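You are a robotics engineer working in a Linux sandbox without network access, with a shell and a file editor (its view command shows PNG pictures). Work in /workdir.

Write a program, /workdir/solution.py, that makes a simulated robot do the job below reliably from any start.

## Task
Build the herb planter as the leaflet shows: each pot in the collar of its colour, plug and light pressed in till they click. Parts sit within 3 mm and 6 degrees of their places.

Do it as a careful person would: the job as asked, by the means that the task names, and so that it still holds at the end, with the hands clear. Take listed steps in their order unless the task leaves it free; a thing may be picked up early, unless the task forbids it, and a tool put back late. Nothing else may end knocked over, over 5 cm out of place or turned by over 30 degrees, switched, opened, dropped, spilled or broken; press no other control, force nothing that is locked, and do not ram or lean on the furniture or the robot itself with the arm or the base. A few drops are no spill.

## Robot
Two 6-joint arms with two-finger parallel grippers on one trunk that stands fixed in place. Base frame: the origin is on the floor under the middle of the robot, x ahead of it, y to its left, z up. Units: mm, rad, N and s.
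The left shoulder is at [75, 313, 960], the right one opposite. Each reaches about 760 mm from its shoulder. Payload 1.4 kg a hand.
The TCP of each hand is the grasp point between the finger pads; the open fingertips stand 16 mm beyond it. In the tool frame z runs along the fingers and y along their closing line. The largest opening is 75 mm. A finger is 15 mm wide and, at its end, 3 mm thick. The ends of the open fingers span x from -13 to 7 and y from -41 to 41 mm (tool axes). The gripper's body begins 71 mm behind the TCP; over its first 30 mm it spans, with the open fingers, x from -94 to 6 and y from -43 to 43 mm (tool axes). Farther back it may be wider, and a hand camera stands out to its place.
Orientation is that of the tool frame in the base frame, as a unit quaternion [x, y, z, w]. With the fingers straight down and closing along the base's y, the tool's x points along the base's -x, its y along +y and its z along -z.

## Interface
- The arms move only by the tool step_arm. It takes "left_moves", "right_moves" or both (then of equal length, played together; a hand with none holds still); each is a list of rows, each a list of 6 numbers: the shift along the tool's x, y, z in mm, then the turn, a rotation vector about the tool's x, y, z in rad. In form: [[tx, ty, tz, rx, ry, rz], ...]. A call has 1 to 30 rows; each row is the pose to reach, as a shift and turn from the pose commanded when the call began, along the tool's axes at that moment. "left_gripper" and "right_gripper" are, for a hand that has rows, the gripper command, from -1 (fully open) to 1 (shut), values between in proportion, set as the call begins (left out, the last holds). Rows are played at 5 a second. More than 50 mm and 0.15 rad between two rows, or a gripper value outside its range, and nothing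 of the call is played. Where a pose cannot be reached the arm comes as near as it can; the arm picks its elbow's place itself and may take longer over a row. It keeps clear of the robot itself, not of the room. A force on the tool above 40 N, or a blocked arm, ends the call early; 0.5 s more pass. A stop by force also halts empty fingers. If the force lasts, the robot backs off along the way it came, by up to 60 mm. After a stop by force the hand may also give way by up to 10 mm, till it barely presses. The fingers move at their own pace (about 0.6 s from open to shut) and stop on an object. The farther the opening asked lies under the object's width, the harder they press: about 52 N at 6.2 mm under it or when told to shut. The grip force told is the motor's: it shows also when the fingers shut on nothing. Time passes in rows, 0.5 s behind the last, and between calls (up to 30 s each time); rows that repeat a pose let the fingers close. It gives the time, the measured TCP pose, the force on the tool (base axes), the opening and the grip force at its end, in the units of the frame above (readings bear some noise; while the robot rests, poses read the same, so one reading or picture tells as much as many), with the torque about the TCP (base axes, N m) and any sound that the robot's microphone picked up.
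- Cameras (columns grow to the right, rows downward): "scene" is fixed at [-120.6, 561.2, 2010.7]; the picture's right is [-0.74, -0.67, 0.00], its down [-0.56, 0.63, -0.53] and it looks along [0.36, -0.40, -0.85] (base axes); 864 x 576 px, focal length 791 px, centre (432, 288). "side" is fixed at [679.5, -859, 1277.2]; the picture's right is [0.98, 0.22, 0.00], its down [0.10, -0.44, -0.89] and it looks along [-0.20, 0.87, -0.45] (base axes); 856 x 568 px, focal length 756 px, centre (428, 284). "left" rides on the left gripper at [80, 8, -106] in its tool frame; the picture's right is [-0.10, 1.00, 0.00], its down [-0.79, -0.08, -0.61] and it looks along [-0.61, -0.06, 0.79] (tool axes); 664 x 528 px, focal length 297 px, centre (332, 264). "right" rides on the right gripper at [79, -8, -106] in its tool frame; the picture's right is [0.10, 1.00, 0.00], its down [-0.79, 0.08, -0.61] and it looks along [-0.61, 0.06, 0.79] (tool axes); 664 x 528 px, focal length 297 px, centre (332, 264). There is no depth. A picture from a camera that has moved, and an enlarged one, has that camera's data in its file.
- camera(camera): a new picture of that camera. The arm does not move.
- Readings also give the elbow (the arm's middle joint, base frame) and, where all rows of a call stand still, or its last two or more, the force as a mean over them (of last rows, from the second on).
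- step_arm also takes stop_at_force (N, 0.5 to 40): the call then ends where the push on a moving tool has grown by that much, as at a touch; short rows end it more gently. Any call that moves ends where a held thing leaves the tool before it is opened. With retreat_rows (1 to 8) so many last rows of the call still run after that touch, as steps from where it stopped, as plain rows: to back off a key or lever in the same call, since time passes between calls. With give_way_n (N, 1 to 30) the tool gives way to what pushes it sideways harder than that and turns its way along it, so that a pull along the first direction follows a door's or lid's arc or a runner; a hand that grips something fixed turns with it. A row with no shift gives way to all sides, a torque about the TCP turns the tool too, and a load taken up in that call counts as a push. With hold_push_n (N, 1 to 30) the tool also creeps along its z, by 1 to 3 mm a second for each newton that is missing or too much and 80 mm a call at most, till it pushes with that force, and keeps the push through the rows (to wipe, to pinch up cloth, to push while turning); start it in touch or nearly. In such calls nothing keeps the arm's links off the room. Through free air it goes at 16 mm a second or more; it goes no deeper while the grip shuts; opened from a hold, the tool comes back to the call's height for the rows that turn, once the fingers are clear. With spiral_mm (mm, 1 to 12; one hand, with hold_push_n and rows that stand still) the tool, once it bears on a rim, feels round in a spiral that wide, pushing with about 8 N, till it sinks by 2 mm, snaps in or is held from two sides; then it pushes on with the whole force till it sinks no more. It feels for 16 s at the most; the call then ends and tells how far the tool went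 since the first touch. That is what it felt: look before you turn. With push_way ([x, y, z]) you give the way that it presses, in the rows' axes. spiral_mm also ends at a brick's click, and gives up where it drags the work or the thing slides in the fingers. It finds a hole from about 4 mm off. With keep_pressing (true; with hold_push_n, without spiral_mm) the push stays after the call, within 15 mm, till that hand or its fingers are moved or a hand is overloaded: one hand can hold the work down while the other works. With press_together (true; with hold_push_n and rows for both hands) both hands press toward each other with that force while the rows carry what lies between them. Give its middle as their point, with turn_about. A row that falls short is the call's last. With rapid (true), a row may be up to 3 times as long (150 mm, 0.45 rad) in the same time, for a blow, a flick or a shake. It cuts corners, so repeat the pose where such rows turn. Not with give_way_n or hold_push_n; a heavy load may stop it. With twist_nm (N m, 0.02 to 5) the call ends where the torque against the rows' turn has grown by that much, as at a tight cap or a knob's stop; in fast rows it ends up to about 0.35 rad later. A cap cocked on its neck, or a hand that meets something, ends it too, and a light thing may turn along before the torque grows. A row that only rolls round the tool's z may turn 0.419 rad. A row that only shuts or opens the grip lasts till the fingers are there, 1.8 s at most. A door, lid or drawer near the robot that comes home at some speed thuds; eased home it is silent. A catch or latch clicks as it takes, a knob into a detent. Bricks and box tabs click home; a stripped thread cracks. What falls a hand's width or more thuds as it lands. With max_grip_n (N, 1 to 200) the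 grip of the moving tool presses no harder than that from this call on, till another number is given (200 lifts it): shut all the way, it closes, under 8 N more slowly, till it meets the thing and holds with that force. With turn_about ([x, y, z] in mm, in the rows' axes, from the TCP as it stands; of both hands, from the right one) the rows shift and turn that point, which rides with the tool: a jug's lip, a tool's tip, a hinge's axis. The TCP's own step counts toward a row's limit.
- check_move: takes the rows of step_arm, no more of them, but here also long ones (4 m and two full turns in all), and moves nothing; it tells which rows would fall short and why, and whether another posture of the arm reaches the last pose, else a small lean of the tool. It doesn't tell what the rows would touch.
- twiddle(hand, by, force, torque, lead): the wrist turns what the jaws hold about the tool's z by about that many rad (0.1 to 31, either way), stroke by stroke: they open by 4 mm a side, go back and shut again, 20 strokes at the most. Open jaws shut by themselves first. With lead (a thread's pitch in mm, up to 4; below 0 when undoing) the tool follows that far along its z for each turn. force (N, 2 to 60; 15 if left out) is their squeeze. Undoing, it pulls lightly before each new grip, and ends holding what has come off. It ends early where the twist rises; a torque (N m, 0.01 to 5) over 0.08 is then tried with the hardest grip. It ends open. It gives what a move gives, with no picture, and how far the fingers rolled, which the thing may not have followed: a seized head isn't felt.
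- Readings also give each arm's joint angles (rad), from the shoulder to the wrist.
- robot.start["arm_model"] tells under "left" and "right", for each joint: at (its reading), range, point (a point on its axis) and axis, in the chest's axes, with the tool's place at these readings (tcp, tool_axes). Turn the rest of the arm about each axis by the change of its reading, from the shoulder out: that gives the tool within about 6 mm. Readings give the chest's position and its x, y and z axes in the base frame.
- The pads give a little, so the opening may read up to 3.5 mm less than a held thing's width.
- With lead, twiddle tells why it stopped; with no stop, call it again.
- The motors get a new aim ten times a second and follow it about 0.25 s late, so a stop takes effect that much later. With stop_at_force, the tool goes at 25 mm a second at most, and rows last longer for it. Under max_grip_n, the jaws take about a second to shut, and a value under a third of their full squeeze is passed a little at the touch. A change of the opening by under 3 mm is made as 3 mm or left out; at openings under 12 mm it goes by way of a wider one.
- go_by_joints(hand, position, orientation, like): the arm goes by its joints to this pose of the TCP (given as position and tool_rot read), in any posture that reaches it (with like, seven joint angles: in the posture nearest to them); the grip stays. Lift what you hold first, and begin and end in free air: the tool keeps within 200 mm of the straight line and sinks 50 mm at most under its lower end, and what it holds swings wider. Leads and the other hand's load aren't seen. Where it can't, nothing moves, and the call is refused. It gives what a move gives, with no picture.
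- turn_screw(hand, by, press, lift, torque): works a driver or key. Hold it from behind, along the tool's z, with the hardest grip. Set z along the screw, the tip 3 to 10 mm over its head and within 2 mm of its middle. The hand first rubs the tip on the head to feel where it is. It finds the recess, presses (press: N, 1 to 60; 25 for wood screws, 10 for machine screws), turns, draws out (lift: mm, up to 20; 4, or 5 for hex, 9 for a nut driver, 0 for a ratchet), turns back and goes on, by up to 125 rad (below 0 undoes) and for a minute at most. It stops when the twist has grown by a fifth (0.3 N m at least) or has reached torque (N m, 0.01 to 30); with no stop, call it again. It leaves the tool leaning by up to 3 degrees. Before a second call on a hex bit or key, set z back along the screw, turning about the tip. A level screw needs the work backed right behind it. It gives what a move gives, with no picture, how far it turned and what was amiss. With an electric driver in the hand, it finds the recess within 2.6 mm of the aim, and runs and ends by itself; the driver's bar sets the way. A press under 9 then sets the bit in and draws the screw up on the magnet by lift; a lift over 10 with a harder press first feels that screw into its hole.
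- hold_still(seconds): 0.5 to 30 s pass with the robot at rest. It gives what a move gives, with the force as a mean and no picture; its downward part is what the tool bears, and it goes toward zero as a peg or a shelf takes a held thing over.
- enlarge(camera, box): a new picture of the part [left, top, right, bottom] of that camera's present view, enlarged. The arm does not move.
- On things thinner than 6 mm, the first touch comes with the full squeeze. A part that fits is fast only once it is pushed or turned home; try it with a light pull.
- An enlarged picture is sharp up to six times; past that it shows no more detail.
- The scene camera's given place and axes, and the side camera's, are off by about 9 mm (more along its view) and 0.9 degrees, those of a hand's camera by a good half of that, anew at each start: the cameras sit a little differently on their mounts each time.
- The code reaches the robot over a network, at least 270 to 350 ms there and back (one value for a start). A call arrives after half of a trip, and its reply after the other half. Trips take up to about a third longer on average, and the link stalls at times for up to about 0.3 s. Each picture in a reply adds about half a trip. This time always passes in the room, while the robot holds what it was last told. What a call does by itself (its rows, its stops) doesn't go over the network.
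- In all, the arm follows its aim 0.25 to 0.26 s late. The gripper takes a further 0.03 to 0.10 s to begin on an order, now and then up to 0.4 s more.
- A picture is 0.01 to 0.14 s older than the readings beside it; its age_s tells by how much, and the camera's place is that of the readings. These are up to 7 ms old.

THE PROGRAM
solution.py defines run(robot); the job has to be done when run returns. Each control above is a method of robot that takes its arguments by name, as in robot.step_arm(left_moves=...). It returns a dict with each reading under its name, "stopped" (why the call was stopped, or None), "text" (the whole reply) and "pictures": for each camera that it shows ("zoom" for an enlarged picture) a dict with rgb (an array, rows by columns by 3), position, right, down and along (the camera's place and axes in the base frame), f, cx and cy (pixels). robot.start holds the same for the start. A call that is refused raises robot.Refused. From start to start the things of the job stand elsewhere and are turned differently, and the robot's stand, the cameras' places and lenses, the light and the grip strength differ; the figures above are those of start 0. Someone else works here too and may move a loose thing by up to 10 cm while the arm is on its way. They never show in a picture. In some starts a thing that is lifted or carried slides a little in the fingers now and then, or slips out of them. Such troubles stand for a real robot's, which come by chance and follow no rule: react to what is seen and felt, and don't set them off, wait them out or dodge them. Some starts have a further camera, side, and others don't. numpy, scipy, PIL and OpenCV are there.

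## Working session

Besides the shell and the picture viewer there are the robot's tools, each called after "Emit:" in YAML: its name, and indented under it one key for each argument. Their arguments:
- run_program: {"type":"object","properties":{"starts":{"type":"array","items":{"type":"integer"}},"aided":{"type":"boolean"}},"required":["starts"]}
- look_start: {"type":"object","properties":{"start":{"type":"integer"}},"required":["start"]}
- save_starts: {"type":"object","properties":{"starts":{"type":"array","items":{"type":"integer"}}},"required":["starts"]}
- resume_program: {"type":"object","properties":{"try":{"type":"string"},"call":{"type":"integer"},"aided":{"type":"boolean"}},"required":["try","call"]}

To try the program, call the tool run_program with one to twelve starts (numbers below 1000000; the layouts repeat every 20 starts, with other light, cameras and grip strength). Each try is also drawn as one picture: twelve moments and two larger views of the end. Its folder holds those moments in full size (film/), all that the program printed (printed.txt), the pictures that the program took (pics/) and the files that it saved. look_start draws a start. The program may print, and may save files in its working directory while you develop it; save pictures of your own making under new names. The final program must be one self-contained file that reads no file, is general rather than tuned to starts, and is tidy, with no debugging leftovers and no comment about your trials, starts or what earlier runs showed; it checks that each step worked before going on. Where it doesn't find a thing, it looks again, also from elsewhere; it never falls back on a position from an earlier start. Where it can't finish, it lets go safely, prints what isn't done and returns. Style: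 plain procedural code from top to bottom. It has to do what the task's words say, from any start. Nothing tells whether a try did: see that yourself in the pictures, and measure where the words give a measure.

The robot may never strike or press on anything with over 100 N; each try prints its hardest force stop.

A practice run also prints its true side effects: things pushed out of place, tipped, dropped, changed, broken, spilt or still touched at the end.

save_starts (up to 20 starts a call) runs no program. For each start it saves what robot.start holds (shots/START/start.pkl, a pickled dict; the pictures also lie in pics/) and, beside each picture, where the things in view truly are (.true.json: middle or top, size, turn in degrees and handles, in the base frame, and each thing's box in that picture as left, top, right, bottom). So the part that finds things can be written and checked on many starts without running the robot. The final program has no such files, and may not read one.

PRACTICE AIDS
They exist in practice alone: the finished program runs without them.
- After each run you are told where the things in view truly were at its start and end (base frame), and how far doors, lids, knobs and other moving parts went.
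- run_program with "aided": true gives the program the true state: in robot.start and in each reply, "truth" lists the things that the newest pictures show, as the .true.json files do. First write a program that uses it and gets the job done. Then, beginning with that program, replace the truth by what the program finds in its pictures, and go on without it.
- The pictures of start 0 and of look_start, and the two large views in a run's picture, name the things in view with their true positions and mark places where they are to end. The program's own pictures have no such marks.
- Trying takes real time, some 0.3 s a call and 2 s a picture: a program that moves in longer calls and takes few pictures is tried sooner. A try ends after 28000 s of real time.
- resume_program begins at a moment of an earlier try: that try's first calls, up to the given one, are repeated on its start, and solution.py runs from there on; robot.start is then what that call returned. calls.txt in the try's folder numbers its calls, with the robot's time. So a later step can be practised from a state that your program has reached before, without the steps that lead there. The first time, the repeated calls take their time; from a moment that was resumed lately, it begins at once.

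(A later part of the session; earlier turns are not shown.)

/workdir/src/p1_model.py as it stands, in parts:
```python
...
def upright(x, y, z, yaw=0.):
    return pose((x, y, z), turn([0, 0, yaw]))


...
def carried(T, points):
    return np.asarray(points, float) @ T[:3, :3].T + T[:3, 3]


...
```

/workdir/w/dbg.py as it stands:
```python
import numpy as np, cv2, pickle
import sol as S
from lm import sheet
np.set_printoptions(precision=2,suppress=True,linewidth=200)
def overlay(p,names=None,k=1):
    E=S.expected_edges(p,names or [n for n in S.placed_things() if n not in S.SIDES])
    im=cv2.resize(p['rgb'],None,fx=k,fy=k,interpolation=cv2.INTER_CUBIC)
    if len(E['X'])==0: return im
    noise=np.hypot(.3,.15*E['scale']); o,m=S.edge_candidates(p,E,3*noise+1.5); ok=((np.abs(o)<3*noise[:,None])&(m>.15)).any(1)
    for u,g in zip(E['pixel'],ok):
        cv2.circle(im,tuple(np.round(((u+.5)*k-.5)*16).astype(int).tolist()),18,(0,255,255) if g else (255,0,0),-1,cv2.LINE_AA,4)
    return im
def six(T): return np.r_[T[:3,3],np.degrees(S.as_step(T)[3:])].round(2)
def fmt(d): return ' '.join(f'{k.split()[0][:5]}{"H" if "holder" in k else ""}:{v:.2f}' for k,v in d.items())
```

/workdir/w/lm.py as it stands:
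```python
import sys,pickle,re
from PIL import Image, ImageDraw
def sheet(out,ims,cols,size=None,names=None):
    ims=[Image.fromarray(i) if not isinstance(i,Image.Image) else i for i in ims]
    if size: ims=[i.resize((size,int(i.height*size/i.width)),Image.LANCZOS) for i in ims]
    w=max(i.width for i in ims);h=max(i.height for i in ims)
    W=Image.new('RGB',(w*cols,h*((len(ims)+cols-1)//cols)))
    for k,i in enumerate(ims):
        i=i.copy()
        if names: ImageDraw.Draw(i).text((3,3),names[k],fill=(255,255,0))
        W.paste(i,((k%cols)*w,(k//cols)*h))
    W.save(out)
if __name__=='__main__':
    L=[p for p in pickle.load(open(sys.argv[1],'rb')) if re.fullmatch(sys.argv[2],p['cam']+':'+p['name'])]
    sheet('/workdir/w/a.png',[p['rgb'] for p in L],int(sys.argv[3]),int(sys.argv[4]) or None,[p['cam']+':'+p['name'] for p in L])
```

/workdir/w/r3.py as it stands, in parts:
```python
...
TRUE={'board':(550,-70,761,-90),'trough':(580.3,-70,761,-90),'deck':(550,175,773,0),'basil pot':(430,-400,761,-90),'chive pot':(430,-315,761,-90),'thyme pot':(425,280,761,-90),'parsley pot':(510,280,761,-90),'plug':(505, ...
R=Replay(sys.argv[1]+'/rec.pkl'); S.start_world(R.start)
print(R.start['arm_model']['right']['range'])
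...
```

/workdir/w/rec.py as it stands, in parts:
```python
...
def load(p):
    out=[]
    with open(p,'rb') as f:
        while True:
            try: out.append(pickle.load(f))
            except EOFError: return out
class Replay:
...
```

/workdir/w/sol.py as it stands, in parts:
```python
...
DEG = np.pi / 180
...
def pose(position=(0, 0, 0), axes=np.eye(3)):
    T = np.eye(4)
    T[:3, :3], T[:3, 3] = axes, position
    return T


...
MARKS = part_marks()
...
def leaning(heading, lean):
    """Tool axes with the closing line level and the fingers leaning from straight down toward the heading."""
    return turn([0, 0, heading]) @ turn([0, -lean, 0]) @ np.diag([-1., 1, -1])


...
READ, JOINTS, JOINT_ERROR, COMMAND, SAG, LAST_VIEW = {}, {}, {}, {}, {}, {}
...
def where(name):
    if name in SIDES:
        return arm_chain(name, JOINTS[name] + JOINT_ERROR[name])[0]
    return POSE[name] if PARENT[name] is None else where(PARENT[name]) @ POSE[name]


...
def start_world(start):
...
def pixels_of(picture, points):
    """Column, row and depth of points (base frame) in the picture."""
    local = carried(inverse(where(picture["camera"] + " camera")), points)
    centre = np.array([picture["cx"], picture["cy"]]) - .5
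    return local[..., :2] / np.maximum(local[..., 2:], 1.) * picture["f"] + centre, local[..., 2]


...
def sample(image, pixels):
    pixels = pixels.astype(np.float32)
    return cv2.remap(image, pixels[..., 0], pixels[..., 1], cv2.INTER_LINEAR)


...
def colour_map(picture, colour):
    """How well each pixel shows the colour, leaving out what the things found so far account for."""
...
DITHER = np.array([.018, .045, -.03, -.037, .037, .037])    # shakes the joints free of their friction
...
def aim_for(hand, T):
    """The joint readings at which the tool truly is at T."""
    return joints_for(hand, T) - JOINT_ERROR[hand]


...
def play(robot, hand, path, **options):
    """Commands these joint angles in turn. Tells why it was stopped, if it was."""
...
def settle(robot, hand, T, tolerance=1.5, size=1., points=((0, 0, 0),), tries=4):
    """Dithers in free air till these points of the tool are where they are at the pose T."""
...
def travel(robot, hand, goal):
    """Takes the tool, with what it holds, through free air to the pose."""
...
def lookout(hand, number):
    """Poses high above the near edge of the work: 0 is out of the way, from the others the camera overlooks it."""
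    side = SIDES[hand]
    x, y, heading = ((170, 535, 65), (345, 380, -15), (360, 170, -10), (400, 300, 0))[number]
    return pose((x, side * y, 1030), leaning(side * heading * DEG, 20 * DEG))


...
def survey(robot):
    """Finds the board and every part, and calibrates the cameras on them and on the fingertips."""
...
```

```bash
cd /workdir/w; python - <<'E'
from lm import *
import glob
f=sorted(glob.glob('../runs/012_start16/ov/044*'))+sorted(glob.glob('../runs/012_start16/ov/034*'))
sheet('a.png',[Image.open(x).convert('RGB') for x in f],3,640,[x.split('/')[-1] for x in f])
E
awk '/PLAN/,/xxx/' ../runs/012_start18/log.txt | cut -c1-150 | grep -E "fit|TRIAL|TEXT"
```

```text
[17]  fit lesc troug:0.63 deck:0.73 at [552.3 181.2 773.7   0.2  -0.3  -0.3]  dL [ 1.7 -3.1 -1. ]
[23]  fit lesc troug:0.66 deck:0.69 at [552.  181.5 773.9   0.2  -0.3  -0.3]  dL [ 0.7  0.8 -0.6]
[28]  fit le troug:0.00 deck:0.79 at [552.  181.6 773.5   0.2  -0.3  -0.3]  dL [ 0.3 -0.4  0.3]
[33]  fit lesc troug:0.54 deck:0.62 inhand [  2.5  -6.5  20.9 -77.4 115.9  32.2]  dL [-0.3  0.3 -0.1]
[42]  fit leriscsi troug:0.37 deck:0.83 off [-0.6 -4.  27.9 -1.1  0.9  0.1]  dL [3.7 6.8 2.8] dR [-5.   1.3 11.5]
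[47]  fit leriscsi troug:0.36 deck:0.79 off [-0.3  0.5 18.7  0.   0.1  0. ]  dL [-0.4  0.2 -0.4] dR [-0.1  0.1 -0.2]
[54]  fit leriscsi troug:0.35 deck:0.74 off [ 0.6 -1.  15.5 -0.2  0.1  0.2]  dL [0.5 0.4 0.3] dR [-0.1  0.1 -0.1]
[55] TRIAL 0.6 1.5 off [ 0.2 -2.6  5.6 -0.8 -0.2 -0.2]
[59] TRIAL 0.8 1.5 off [-0.6 -0.7  1.9 -0.5  0.2 -0.1]
[64] TRIAL 1.0 1.5 off [-0.5 -4.1  0.8 -1.   0.5 -0. ]
[68] TRIAL 0.8 0 off [ 0.9  2.4  7.1  0.6 -0.3  0.1]
[72] TRIAL 0.8 3 off [-4.4 -2.9  1.8 -0.6  1.4 -0.3]
[79]  fit leriscsi troug:0.28 deck:0.75 off [-0.6  0.9 17.3  0.1 -0.   1.2]  dL [-0.2 -1.  -0.6] dR [-0.2  0.2  0.2]
[80] TRIAL 0.6 1.5 off [ 0.1 -0.6  6.4 -0.   0.  -0.1]
[83] TRIAL 0.8 1.5 off [ 0.4 -0.9  5.7  0.   0.1 -0.3]
[88] TRIAL 1.0 1.5 off [-2.3 -2.6  3.8 -0.5  0.9 -0.3]
[92] TRIAL 0.8 0 off [ 2.5  1.5  7.6  0.7 -0.5 -0.1]
[96] TRIAL 0.8 3 off [-2.2 -1.9  2.7 -0.4  1.1 -0.4]
[103]  fit leriscsi troug:0.38 deck:0.79 off [-0.1 -0.7 19.4  0.2  0.4  1. ]  dL [-0.  -0.2 -0.3] dR [-0.1 -0.   0.2]
[104] TRIAL 0.6 1.5 off [-3.3 -2.2  3.2 -0.3  1.3 -0.4]
[108] TRIAL 0.8 1.5 off [-0.6 -4.   0.2 -1.1  0.4 -0.2]
[112] TRIAL 1.0 1.5 off [-1.9 -5.1 -0.  -1.4  0.6 -0.2]
[116] TRIAL 0.8 0 off [ 1.   2.3  7.2  0.5 -0.2  0. ]
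[119] TRIAL 0.8 3 off [-2.1 -2.   4.7 -0.2  1.  -0.2]
```

View /workdir/w/a.png

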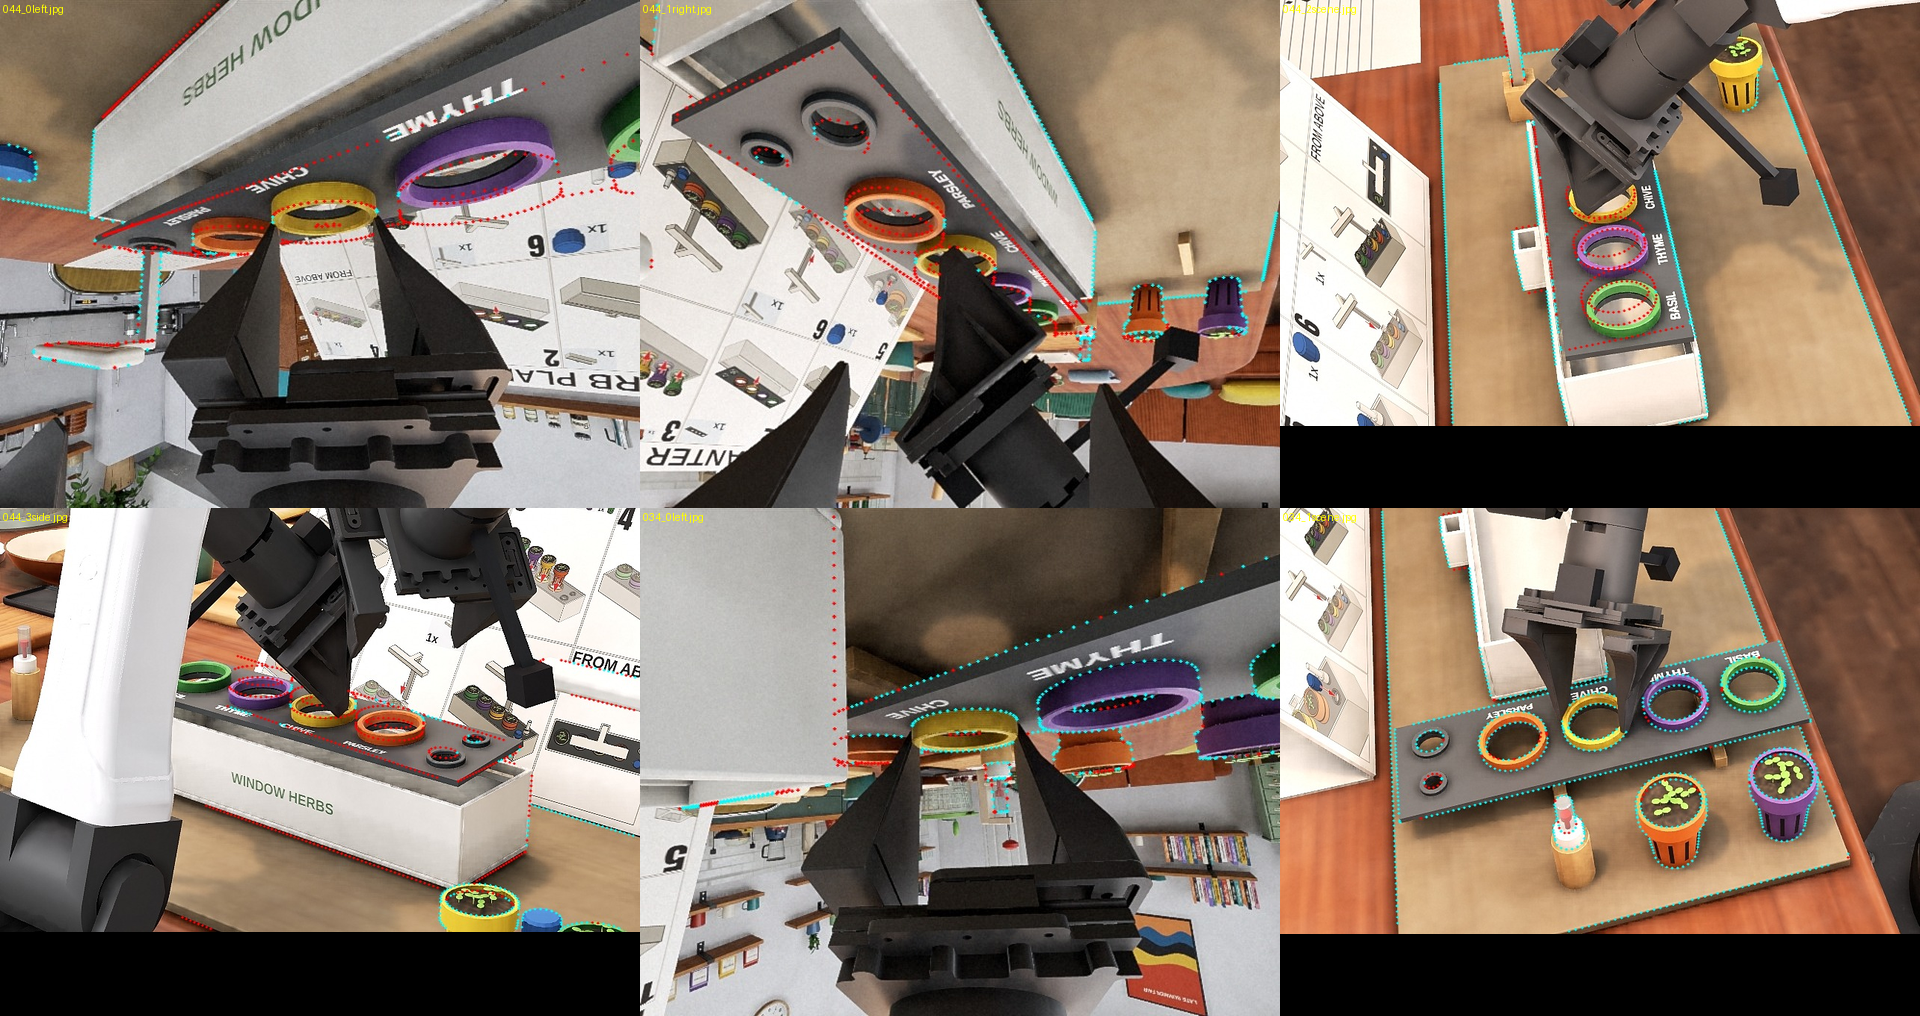

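```bash
cd /workdir; cat > solution.py <<'E'
import sys; sys.path.insert(0,'/workdir/w')
from rec import *
from sol import *
def run(robot):
    S.start_world(robot.start); out=open('log.txt','w')
    for h,T in(('left',pose((560,-60,930),leaning(-.6,50*DEG))),('right',pose((450,-180,930),leaning(.2,30*DEG)))):
        travel(robot,h,lookout(h,2)); travel(robot,h,T); settle(robot,h,T,tries=2); q=aim_for(h,T)-SAG[h]
        print(h,'sag',SAG[h]*1000,file=out)
        for size in(.3,.45,.6,.75,.9,1.):
            r=[]
            for sg in(1,-1,1,-1):
                play(robot,h,[q+sg*size*DITHER*(-1)**k for k in range(9)]+[q]); r.append(JOINTS[h]-q-SAG[h])
            r=np.array(r)*1000
            print(size,'shake',((r[0]+r[2]-r[1]-r[3])/4*np.sign(DITHER)).round(1),'mean',r.mean(0).round(1),file=out)
        for dirn in(1,-1,1,-1):
            a=np.sign(DITHER)*dirn
            play(robot,h,[q-a*.05]*2+list(np.linspace(q-a*.05,q,8))); print('lag',((q+SAG[h]-JOINTS[h])*a*1000).round(1),file=out)
        travel(robot,h,lookout(h,2)); travel(robot,h,lookout(h,1))
    out.close()
E
```

```text
(no output)
```

Emit:
run_program:
  starts: [3,16]

```text
start 3: the program ran to its end; ended at 217 s after 68 calls; force stops 0; side effects: none; picture: runs/013_start3/film.png
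truly, at the start (base frame, mm): pot deck middle [550.0, 175.0, 780.0], turned 0.0 degrees; basil net pot middle [430.0, -400.0, 791.0], turned -90.0 degrees; thyme net pot middle [425.0, 280.0, 791.0], turned -90.0 degrees; chive net pot middle [430.0, -315.0, 791.0], turned -90.0 degrees; parsley net pot middle [510.0, 280.0, 791.0], turned -90.0 degrees; water gauge middle [585.0, 280.0, 806.0], turned -90.0 degrees; filler plug middle [505.0, -320.0, 772.0], turned -90.0 degrees; planter light middle [597.0, -360.0, 851.0], turned -90.0 degrees; planter board middle [550.0, -70.0, 778.0], turned -90.0 degrees
truly, at the end (base frame, mm): pot deck middle [550.0, 175.0, 780.0], turned 0.0 degrees; basil net pot middle [430.0, -400.0, 791.0], turned -90.0 degrees; thyme net pot middle [425.0, 280.0, 791.0], turned -90.0 degrees; chive net pot middle [430.0, -315.0, 791.0], turned -90.0 degrees; parsley net pot middle [510.0, 280.0, 791.0], turned -90.0 degrees; water gauge middle [585.0, 280.0, 806.0], turned -90.0 degrees; filler plug middle [505.0, -320.0, 772.0], turned -90.0 degrees; planter light middle [597.0, -360.0, 851.0], turned -90.0 degrees

start 16: the program ran to its end; ended at 214 s after 67 calls; force stops 0; side effects: none; picture: runs/013_start16/film.png
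truly, at the start (base frame, mm): pot deck middle [550.0, 175.0, 780.0], turned 0.0 degrees; basil net pot middle [430.0, -400.0, 791.0], turned -90.0 degrees; thyme net pot middle [425.0, 280.0, 791.0], turned -90.0 degrees; chive net pot middle [430.0, -315.0, 791.0], turned -90.0 degrees; parsley net pot middle [510.0, 280.0, 791.0], turned -90.0 degrees; water gauge middle [585.0, 280.0, 806.0], turned -90.0 degrees; filler plug middle [505.0, -320.0, 772.0], turned -90.0 degrees; planter light middle [597.0, -360.0, 851.0], turned -90.0 degrees
truly, at the end (base frame, mm): pot deck middle [550.0, 175.0, 780.0], turned 0.0 degrees; basil net pot middle [430.0, -400.0, 791.0], turned -90.0 degrees; thyme net pot middle [425.0, 280.0, 791.0], turned -90.0 degrees; chive net pot middle [430.0, -315.0, 791.0], turned -90.0 degrees; parsley net pot middle [510.0, 280.0, 791.0], turned -90.0 degrees; water gauge middle [585.0, 280.0, 806.0], turned -90.0 degrees; filler plug middle [505.0, -320.0, 772.0], turned -90.0 degrees; planter light middle [597.0, -360.0, 851.0], turned -90.0 degrees
```

```bash
cd /workdir; cat runs/013_start*/log.txt
```

```text
left sag [ 0.08  1.18 -1.84 -0.09  1.59  0.44]
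0.3 shake [-0.6 -1.   0.4  0.3  2.7  2.1] mean [-0.4 -4.1  1.4 -0.1 -2.5  2.9]
0.45 shake [ 0.4 -0.9 -2.3  3.4  2.2  3.6] mean [-1.2 -1.8  8.7 -4.6 -2.1  0. ]
0.6 shake [ 1.  -0.8 -1.3  7.   3.7  4.5] mean [ 0.8  2.   2.2  1.6 -3.   1.3]
0.75 shake [ 1.9 -1.1 -2.1  7.7  3.5  5.4] mean [ 0.   4.   0.1  4.1 -2.3  0.5]
0.9 shake [4.3 5.7 4.9 3.5 4.9 4.1] mean [-1.4  2.1  0.7  4.9 -1.2  0.8]
1.0 shake [1.8 4.6 8.7 4.7 2.2 5. ] mean [-1.2  2.5 -0.1  2.2 -3.1  0.1]
lag [ 3.5 18.5 14.4  8.  11.7  5.6]
lag [ 3.3 19.8 -1.3  7.2  7.5  4.2]
lag [ 5.7 14.3 11.7 10.4 10.3 11.1]
lag [ 4.6 19.5  4.5  7.2  6.5  7.1]
right sag [-0.61 -0.6   2.   -0.03 -0.17 -2.47]
0.3 shake [0.9 0.5 1.2 0.5 1.7 3.1] mean [ 1.1  2.6 -1.7  1.7  0.   3.6]
0.45 shake [-1.1 -0.9 -1.3  3.1  4.7  1. ] mean [ 1.6  3.6 -0.2 -2.2  0.5  2.8]
0.6 shake [-1.2  1.4  2.3  4.8  5.1  4.9] mean [ 2.9  4.6 -1.9  0.4 -0.8  3.2]
0.75 shake [1.5 7.3 2.1 4.2 5.2 4.2] mean [ 1.1  1.6  2.3 -3.   0.2  4. ]
0.9 shake [3.3 9.5 5.8 5.  4.8 5.6] mean [ 1.   7.2 -3.3  1.7  3.7  2.1]
1.0 shake [ 0.8 13.7  7.3  8.6  6.   5.9] mean [ 0.9  7.5 -6.3  3.  -0.6  2. ]
lag [ 3.5 10.   6.8 13.6  8.   6.8]
lag [ 2.9 17.4 13.2  8.9 12.2  8.7]
lag [ 3.1  0.9 -1.  15.2  7.3  4.2]
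lag [ 5.7 18.3 10.4 10.6 10.9 10.6]
left sag [-1.43 -4.17  0.28  2.53  0.76 -1.78]
0.3 shake [-0.2 -1.   1.1 -0.1  1.3  1.4] mean [-0.7 -1.   9.8 -5.4  1.6  1.8]
0.45 shake [-0.5  0.1  4.5  2.1  2.5  3.8] mean [ 1.1  6.6  0.8 -2.5 -0.8  4.3]
0.6 shake [-0.6  1.9  2.6  2.3  5.   3.8] mean [-0.7  0.5 11.  -5.1  1.1  3.4]
0.75 shake [4.6 1.9 1.4 6.  1.9 5.6] mean [ 1.7  3.3  3.7 -5.1 -1.2  3.4]
0.9 shake [ 3.3 11.7  9.7  4.   5.2  6.9] mean [  0.8   4.9   7.6 -10.1   0.    2.7]
1.0 shake [ 2.7  4.2 -1.1  9.8  4.2  7.8] mean [ 2.   7.7  0.1 -0.9 -1.5  3.2]
lag [ 3.5 15.5 17.8  3.5  7.6  5.7]
lag [ 7.1 19.8  1.3 12.6  6.7 13.1]
lag [ 3.5 13.5 15.  -1.6 11.2  1.4]
lag [ 2.8 29.2 11.9 -3.6 13.9  7.9]
right sag [ 0.99  3.31 -0.43  0.48  1.85  0.22]
0.3 shake [0.2 0.5 0.1 2.1 0.7 3.4] mean [-0.8 -0.9  1.  -2.5  0.4 -1.3]
0.45 shake [-0.7  1.6  1.8  1.8  2.9  2. ] mean [-0.4 -1.4  2.6 -3.9 -0.8 -0.9]
0.6 shake [-0.8  3.7  1.7  6.7  5.   3.2] mean [-1.5  1.   1.2 -2.1 -1.2 -0.3]
0.75 shake [-0.9 -0.6 -0.6  5.8  5.2  2. ] mean [-1.4 -7.5  4.5 -3.4 -2.3  0.3]
0.9 shake [-1.6  5.2  7.1 -2.7  6.9  1.9] mean [-0.7 -1.   5.1 -5.9 -0.5  1. ]
1.0 shake [ 0.3 12.5  5.8 10.7  5.   4.5] mean [ 0.6 -7.   9.4 -3.5 -0.5 -2.4]
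lag [ 5.8 11.2  9.   6.6  8.4  1.2]
lag [ 4.3  8.5  4.9 10.3  5.6  3.9]
lag [ 2.7 14.5 11.8  7.  11.5  1.1]
lag [-0.3 11.9  6.3 12.3  8.4 -0.5]
```

```bash
cd /workdir/w; cat > r1.py <<'E'
from rec import *
R=Replay(sys.argv[1]+'/rec.pkl'); S.start_world(R.start); N=sys.argv[2]
of=S.fit; ims=[]; os_=S.search
def fit(p,n,*a):
    r=of(p,n,*a)
    if n==[N]:
        print([q['camera'] for q in p],fmt(r),six(S.where(N)))
        if len(ims)<4: ims.extend(overlay(q,n) for q in p)
    return r
def search(p,n,*a):
    r=os_(p,n,*a)
    if n==N: print('  search',p['camera'],[(round(s,2),six(T)[[0,1,5]].round().tolist()) for s,T in r[:2]])
    return r
S.fit=fit; S.search=search
try: S.survey(R)
except (S.Trouble,EOFError) as e: print(repr(e))
sheet('a.png',ims[:2],2,700)
E
python r1.py ../runs/012_start3 light | cut -c1-160 | sed 's/np.float32//g'
```

```text
  search scene [((0.68), [711.0, -39.0, -18.0]), ((0.68), [700.0, -261.0, -166.0])]
  search scene [((0.71), [682.0, -390.0, 138.0]), ((0.69), [682.0, -396.0, 150.0])]
['scene', 'scene'] light:0.05 [ 683.19 -384.88  749.08    0.43    0.78  136.11]
['scene', 'scene'] light:0.05 [ 680.15 -397.8   748.63   -0.77   -0.48  151.16]
['scene', 'scene'] light:0.16 [709.43 -38.94 748.52  -1.23  -0.09 -16.73]
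['scene', 'scene'] light:0.06 [ 702.15 -261.93  748.58    0.14   -0.78 -165.04]
  search left [((0.75), [561.0, 305.0, -26.0]), ((0.72), [561.0, 305.0, -30.0])]
  search right [((0.7), [470.0, -349.0, 114.0]), ((0.7), [461.0, -350.0, 110.0])]
  search side [((0.73), [533.0, -199.0, 26.0]), ((0.73), [533.0, -205.0, 46.0])]
['left', 'right', 'side'] light:0.16 [565.6  298.71 760.4    1.88   1.31 -31.63]
['left', 'right', 'side'] light:0.13 [ 541.11 -202.17  760.48   -0.05   -1.12   26.61]
['left', 'right', 'side'] light:0.12 [ 540.1  -217.05  761.45    4.56   -0.61   45.08]
['left', 'right', 'side'] light:0.15 [552.29 303.11 759.03  -0.72  -2.68 -31.95]
['left', 'right', 'side'] light:0.12 [ 469.73 -353.25  760.06   -1.62   -0.79  117.16]
['left', 'right', 'side'] light:0.13 [ 464.53 -354.16  759.72   -1.36    1.02  110.13]
  search left [((0.71), [548.0, 172.0, -69.0]), ((0.7), [554.0, 172.0, -73.0])]
  search right [((0.72), [484.0, -333.0, 63.0]), ((0.72), [481.0, -336.0, 75.0])]
  search side [((0.71), [522.0, -284.0, 115.0]), ((0.7), [519.0, -284.0, 111.0])]
['left', 'right', 'side'] light:0.08 [ 486.24 -333.86  760.32    1.16    3.4    59.69]
['left', 'right', 'side'] light:0.10 [ 481.78 -331.75  762.29   -1.29   -2.16   71.67]
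['left', 'right', 'side'] light:0.11 [548.65 163.14 757.23  -1.46   1.99 -68.33]
['left', 'right', 'side'] light:0.07 [ 527.92 -280.29  759.74   -1.34    0.84  117.57]
['left', 'right', 'side'] light:0.10 [562.65 156.77 758.03   0.3    2.98 -72.46]
['left', 'right', 'side'] light:0.07 [ 523.93 -281.83  760.06    0.62   -1.87  112.73]
  search left [((0.71), [581.0, 101.0, -85.0]), ((0.71), [497.0, 79.0, 127.0])]
  search right [((0.72), [656.0, 57.0, 47.0]), ((0.71), [659.0, 60.0, 43.0])]
  search side [((0.71), [519.0, -269.0, 119.0]), ((0.7), [519.0, -275.0, 115.0])]
['left', 'right', 'side'] light:0.12 [667.39  61.93 759.04  -0.13   2.83  48.13]
['left', 'right', 'side'] light:0.18 [581.16  97.66 759.02   0.62   0.41 -87.28]
['left', 'right', 'side'] light:0.09 [652.26  59.81 756.31  -1.45   0.64  40.87]
['left', 'right', 'side'] light:0.05 [491.28  70.5  759.5    0.21  -3.28 126.42]
['left', 'right', 'side'] light:0.25 [ 521.98 -265.44  758.26   -2.94    0.16  116.2 ]
['left', 'right', 'side'] light:0.09 [ 521.82 -271.4   759.99    0.16   -2.86  112.88]
Trouble('not found: light')
```

```bash
cd /workdir/w; python - <<'E'
from rec import *
L=load('../runs/012_start3/rec.pkl'); P=[list(r['pictures'].values())[0] for n,k,r in L if n in('camera','enlarge')]
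sheet('a.png',[P[i]['rgb'] for i in(0,2,6,7)],4,480)
E
```

```text
(no output)
```

View /workdir/w/a.png

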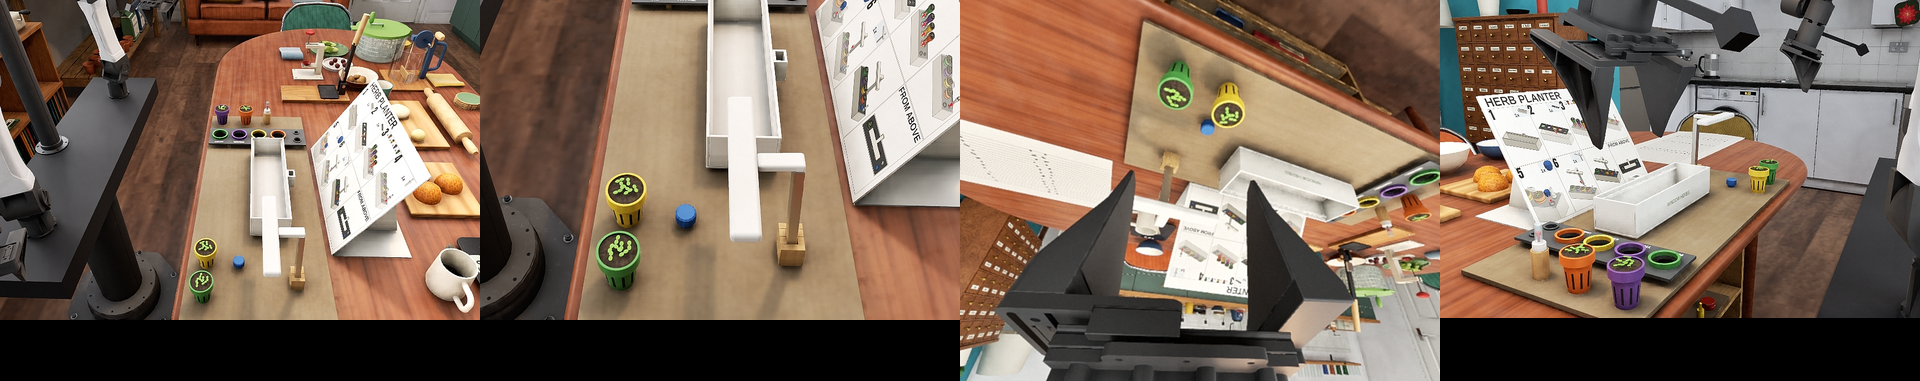

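```bash
cd /workdir/w; python - <<'E'
from rec import *
R=Replay('../runs/012_start3/rec.pkl'); S.start_world(R.start)
os_=S.search; ims=[]
def search(p,n,*a):
    if n=='light' and len(ims)<4:
        m=S.colour_map(p,'white'); im=(np.dstack([m]*3)*200).astype(np.uint8); T=S.where('board')@S.upright(290,86,0)
        for c,sh,g in S.MARKS[n]:
            for u in S.pixels_of(p,S.carried(T,g))[0]: cv2.circle(im,tuple(u.astype(int).tolist()),2,(0,255,0) if sh else (255,0,0),-1)
        ims.append(im); print(six(S.where('trough')))
    return os_(p,n,*a)
S.search=search
try: S.survey(R)
except Exception as e: print(e)
sheet('a.png',[ims[1],ims[3]],2,700)
E
```

```text
[581.94 -57.35 749.16   0.07  -0.02 -89.81]
[581.94 -57.35 749.16   0.07  -0.02 -89.81]
[583.3  -66.71 759.63   0.14  -0.   -89.87]
[583.3  -66.71 759.63   0.14  -0.   -89.87]
not found: light
```

View /workdir/w/a.png

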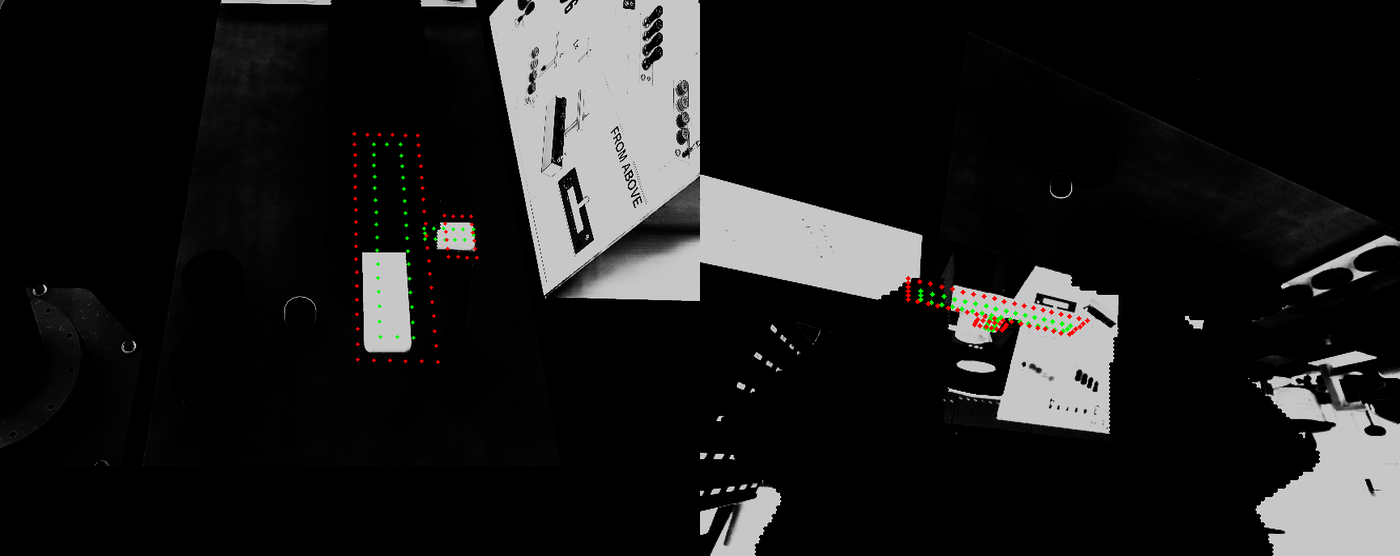

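```bash
cd /workdir; ls; ls w w/src src 2>/dev/null; cat w/mk.sh; cat solution.py; wc -l w/sol.py
```

```text
pics
runs
shots
solution.py
src
start0
w
src:
p1_model.py
p2_world.py
p3_motion.py
p4_find.py
p5_plan.py
p6_steps.py

w:
__pycache__
a.png
b.png
ba.py
ba0.pkl
ba1.pkl
ba2.pkl
ba2.py
ba3.py
c.png
cols.py
d.png
dbg.py
dev.py
errm.py
fing.py
fing2.py
fing3.py
geo.py
hand.py
handfit.pkl
k1.py
kin.py
lm.py
mk.sh
mont.py
r1.py
r2.py
r3.pkl
r3.py
rec.py
rect.py
scenes0.png
scenes12.png
scenes16.png
scenes4.png
scenes8.png
sol.py
t1.py
t2.py
vis.py
cat /workdir/src/p[0-9]*.py > /workdir/w/sol.py
import sys; sys.path.insert(0,'/workdir/w')
from rec import *
from sol import *
def run(robot):
    S.start_world(robot.start); out=open('log.txt','w')
    for h,T in(('left',pose((560,-60,930),leaning(-.6,50*DEG))),('right',pose((450,-180,930),leaning(.2,30*DEG)))):
        travel(robot,h,lookout(h,2)); travel(robot,h,T); settle(robot,h,T,tries=2); q=aim_for(h,T)-SAG[h]
        print(h,'sag',SAG[h]*1000,file=out)
        for size in(.3,.45,.6,.75,.9,1.):
            r=[]
            for sg in(1,-1,1,-1):
                play(robot,h,[q+sg*size*DITHER*(-1)**k for k in range(9)]+[q]); r.append(JOINTS[h]-q-SAG[h])
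            r=np.array(r)*1000
            print(size,'shake',((r[0]+r[2]-r[1]-r[3])/4*np.sign(DITHER)).round(1),'mean',r.mean(0).round(1),file=out)
        for dirn in(1,-1,1,-1):
            a=np.sign(DITHER)*dirn
            play(robot,h,[q-a*.05]*2+list(np.linspace(q-a*.05,q,8))); print('lag',((q+SAG[h]-JOINTS[h])*a*1000).round(1),file=out)
        travel(robot,h,lookout(h,2)); travel(robot,h,lookout(h,1))
    out.close()
1119 w/sol.py
```

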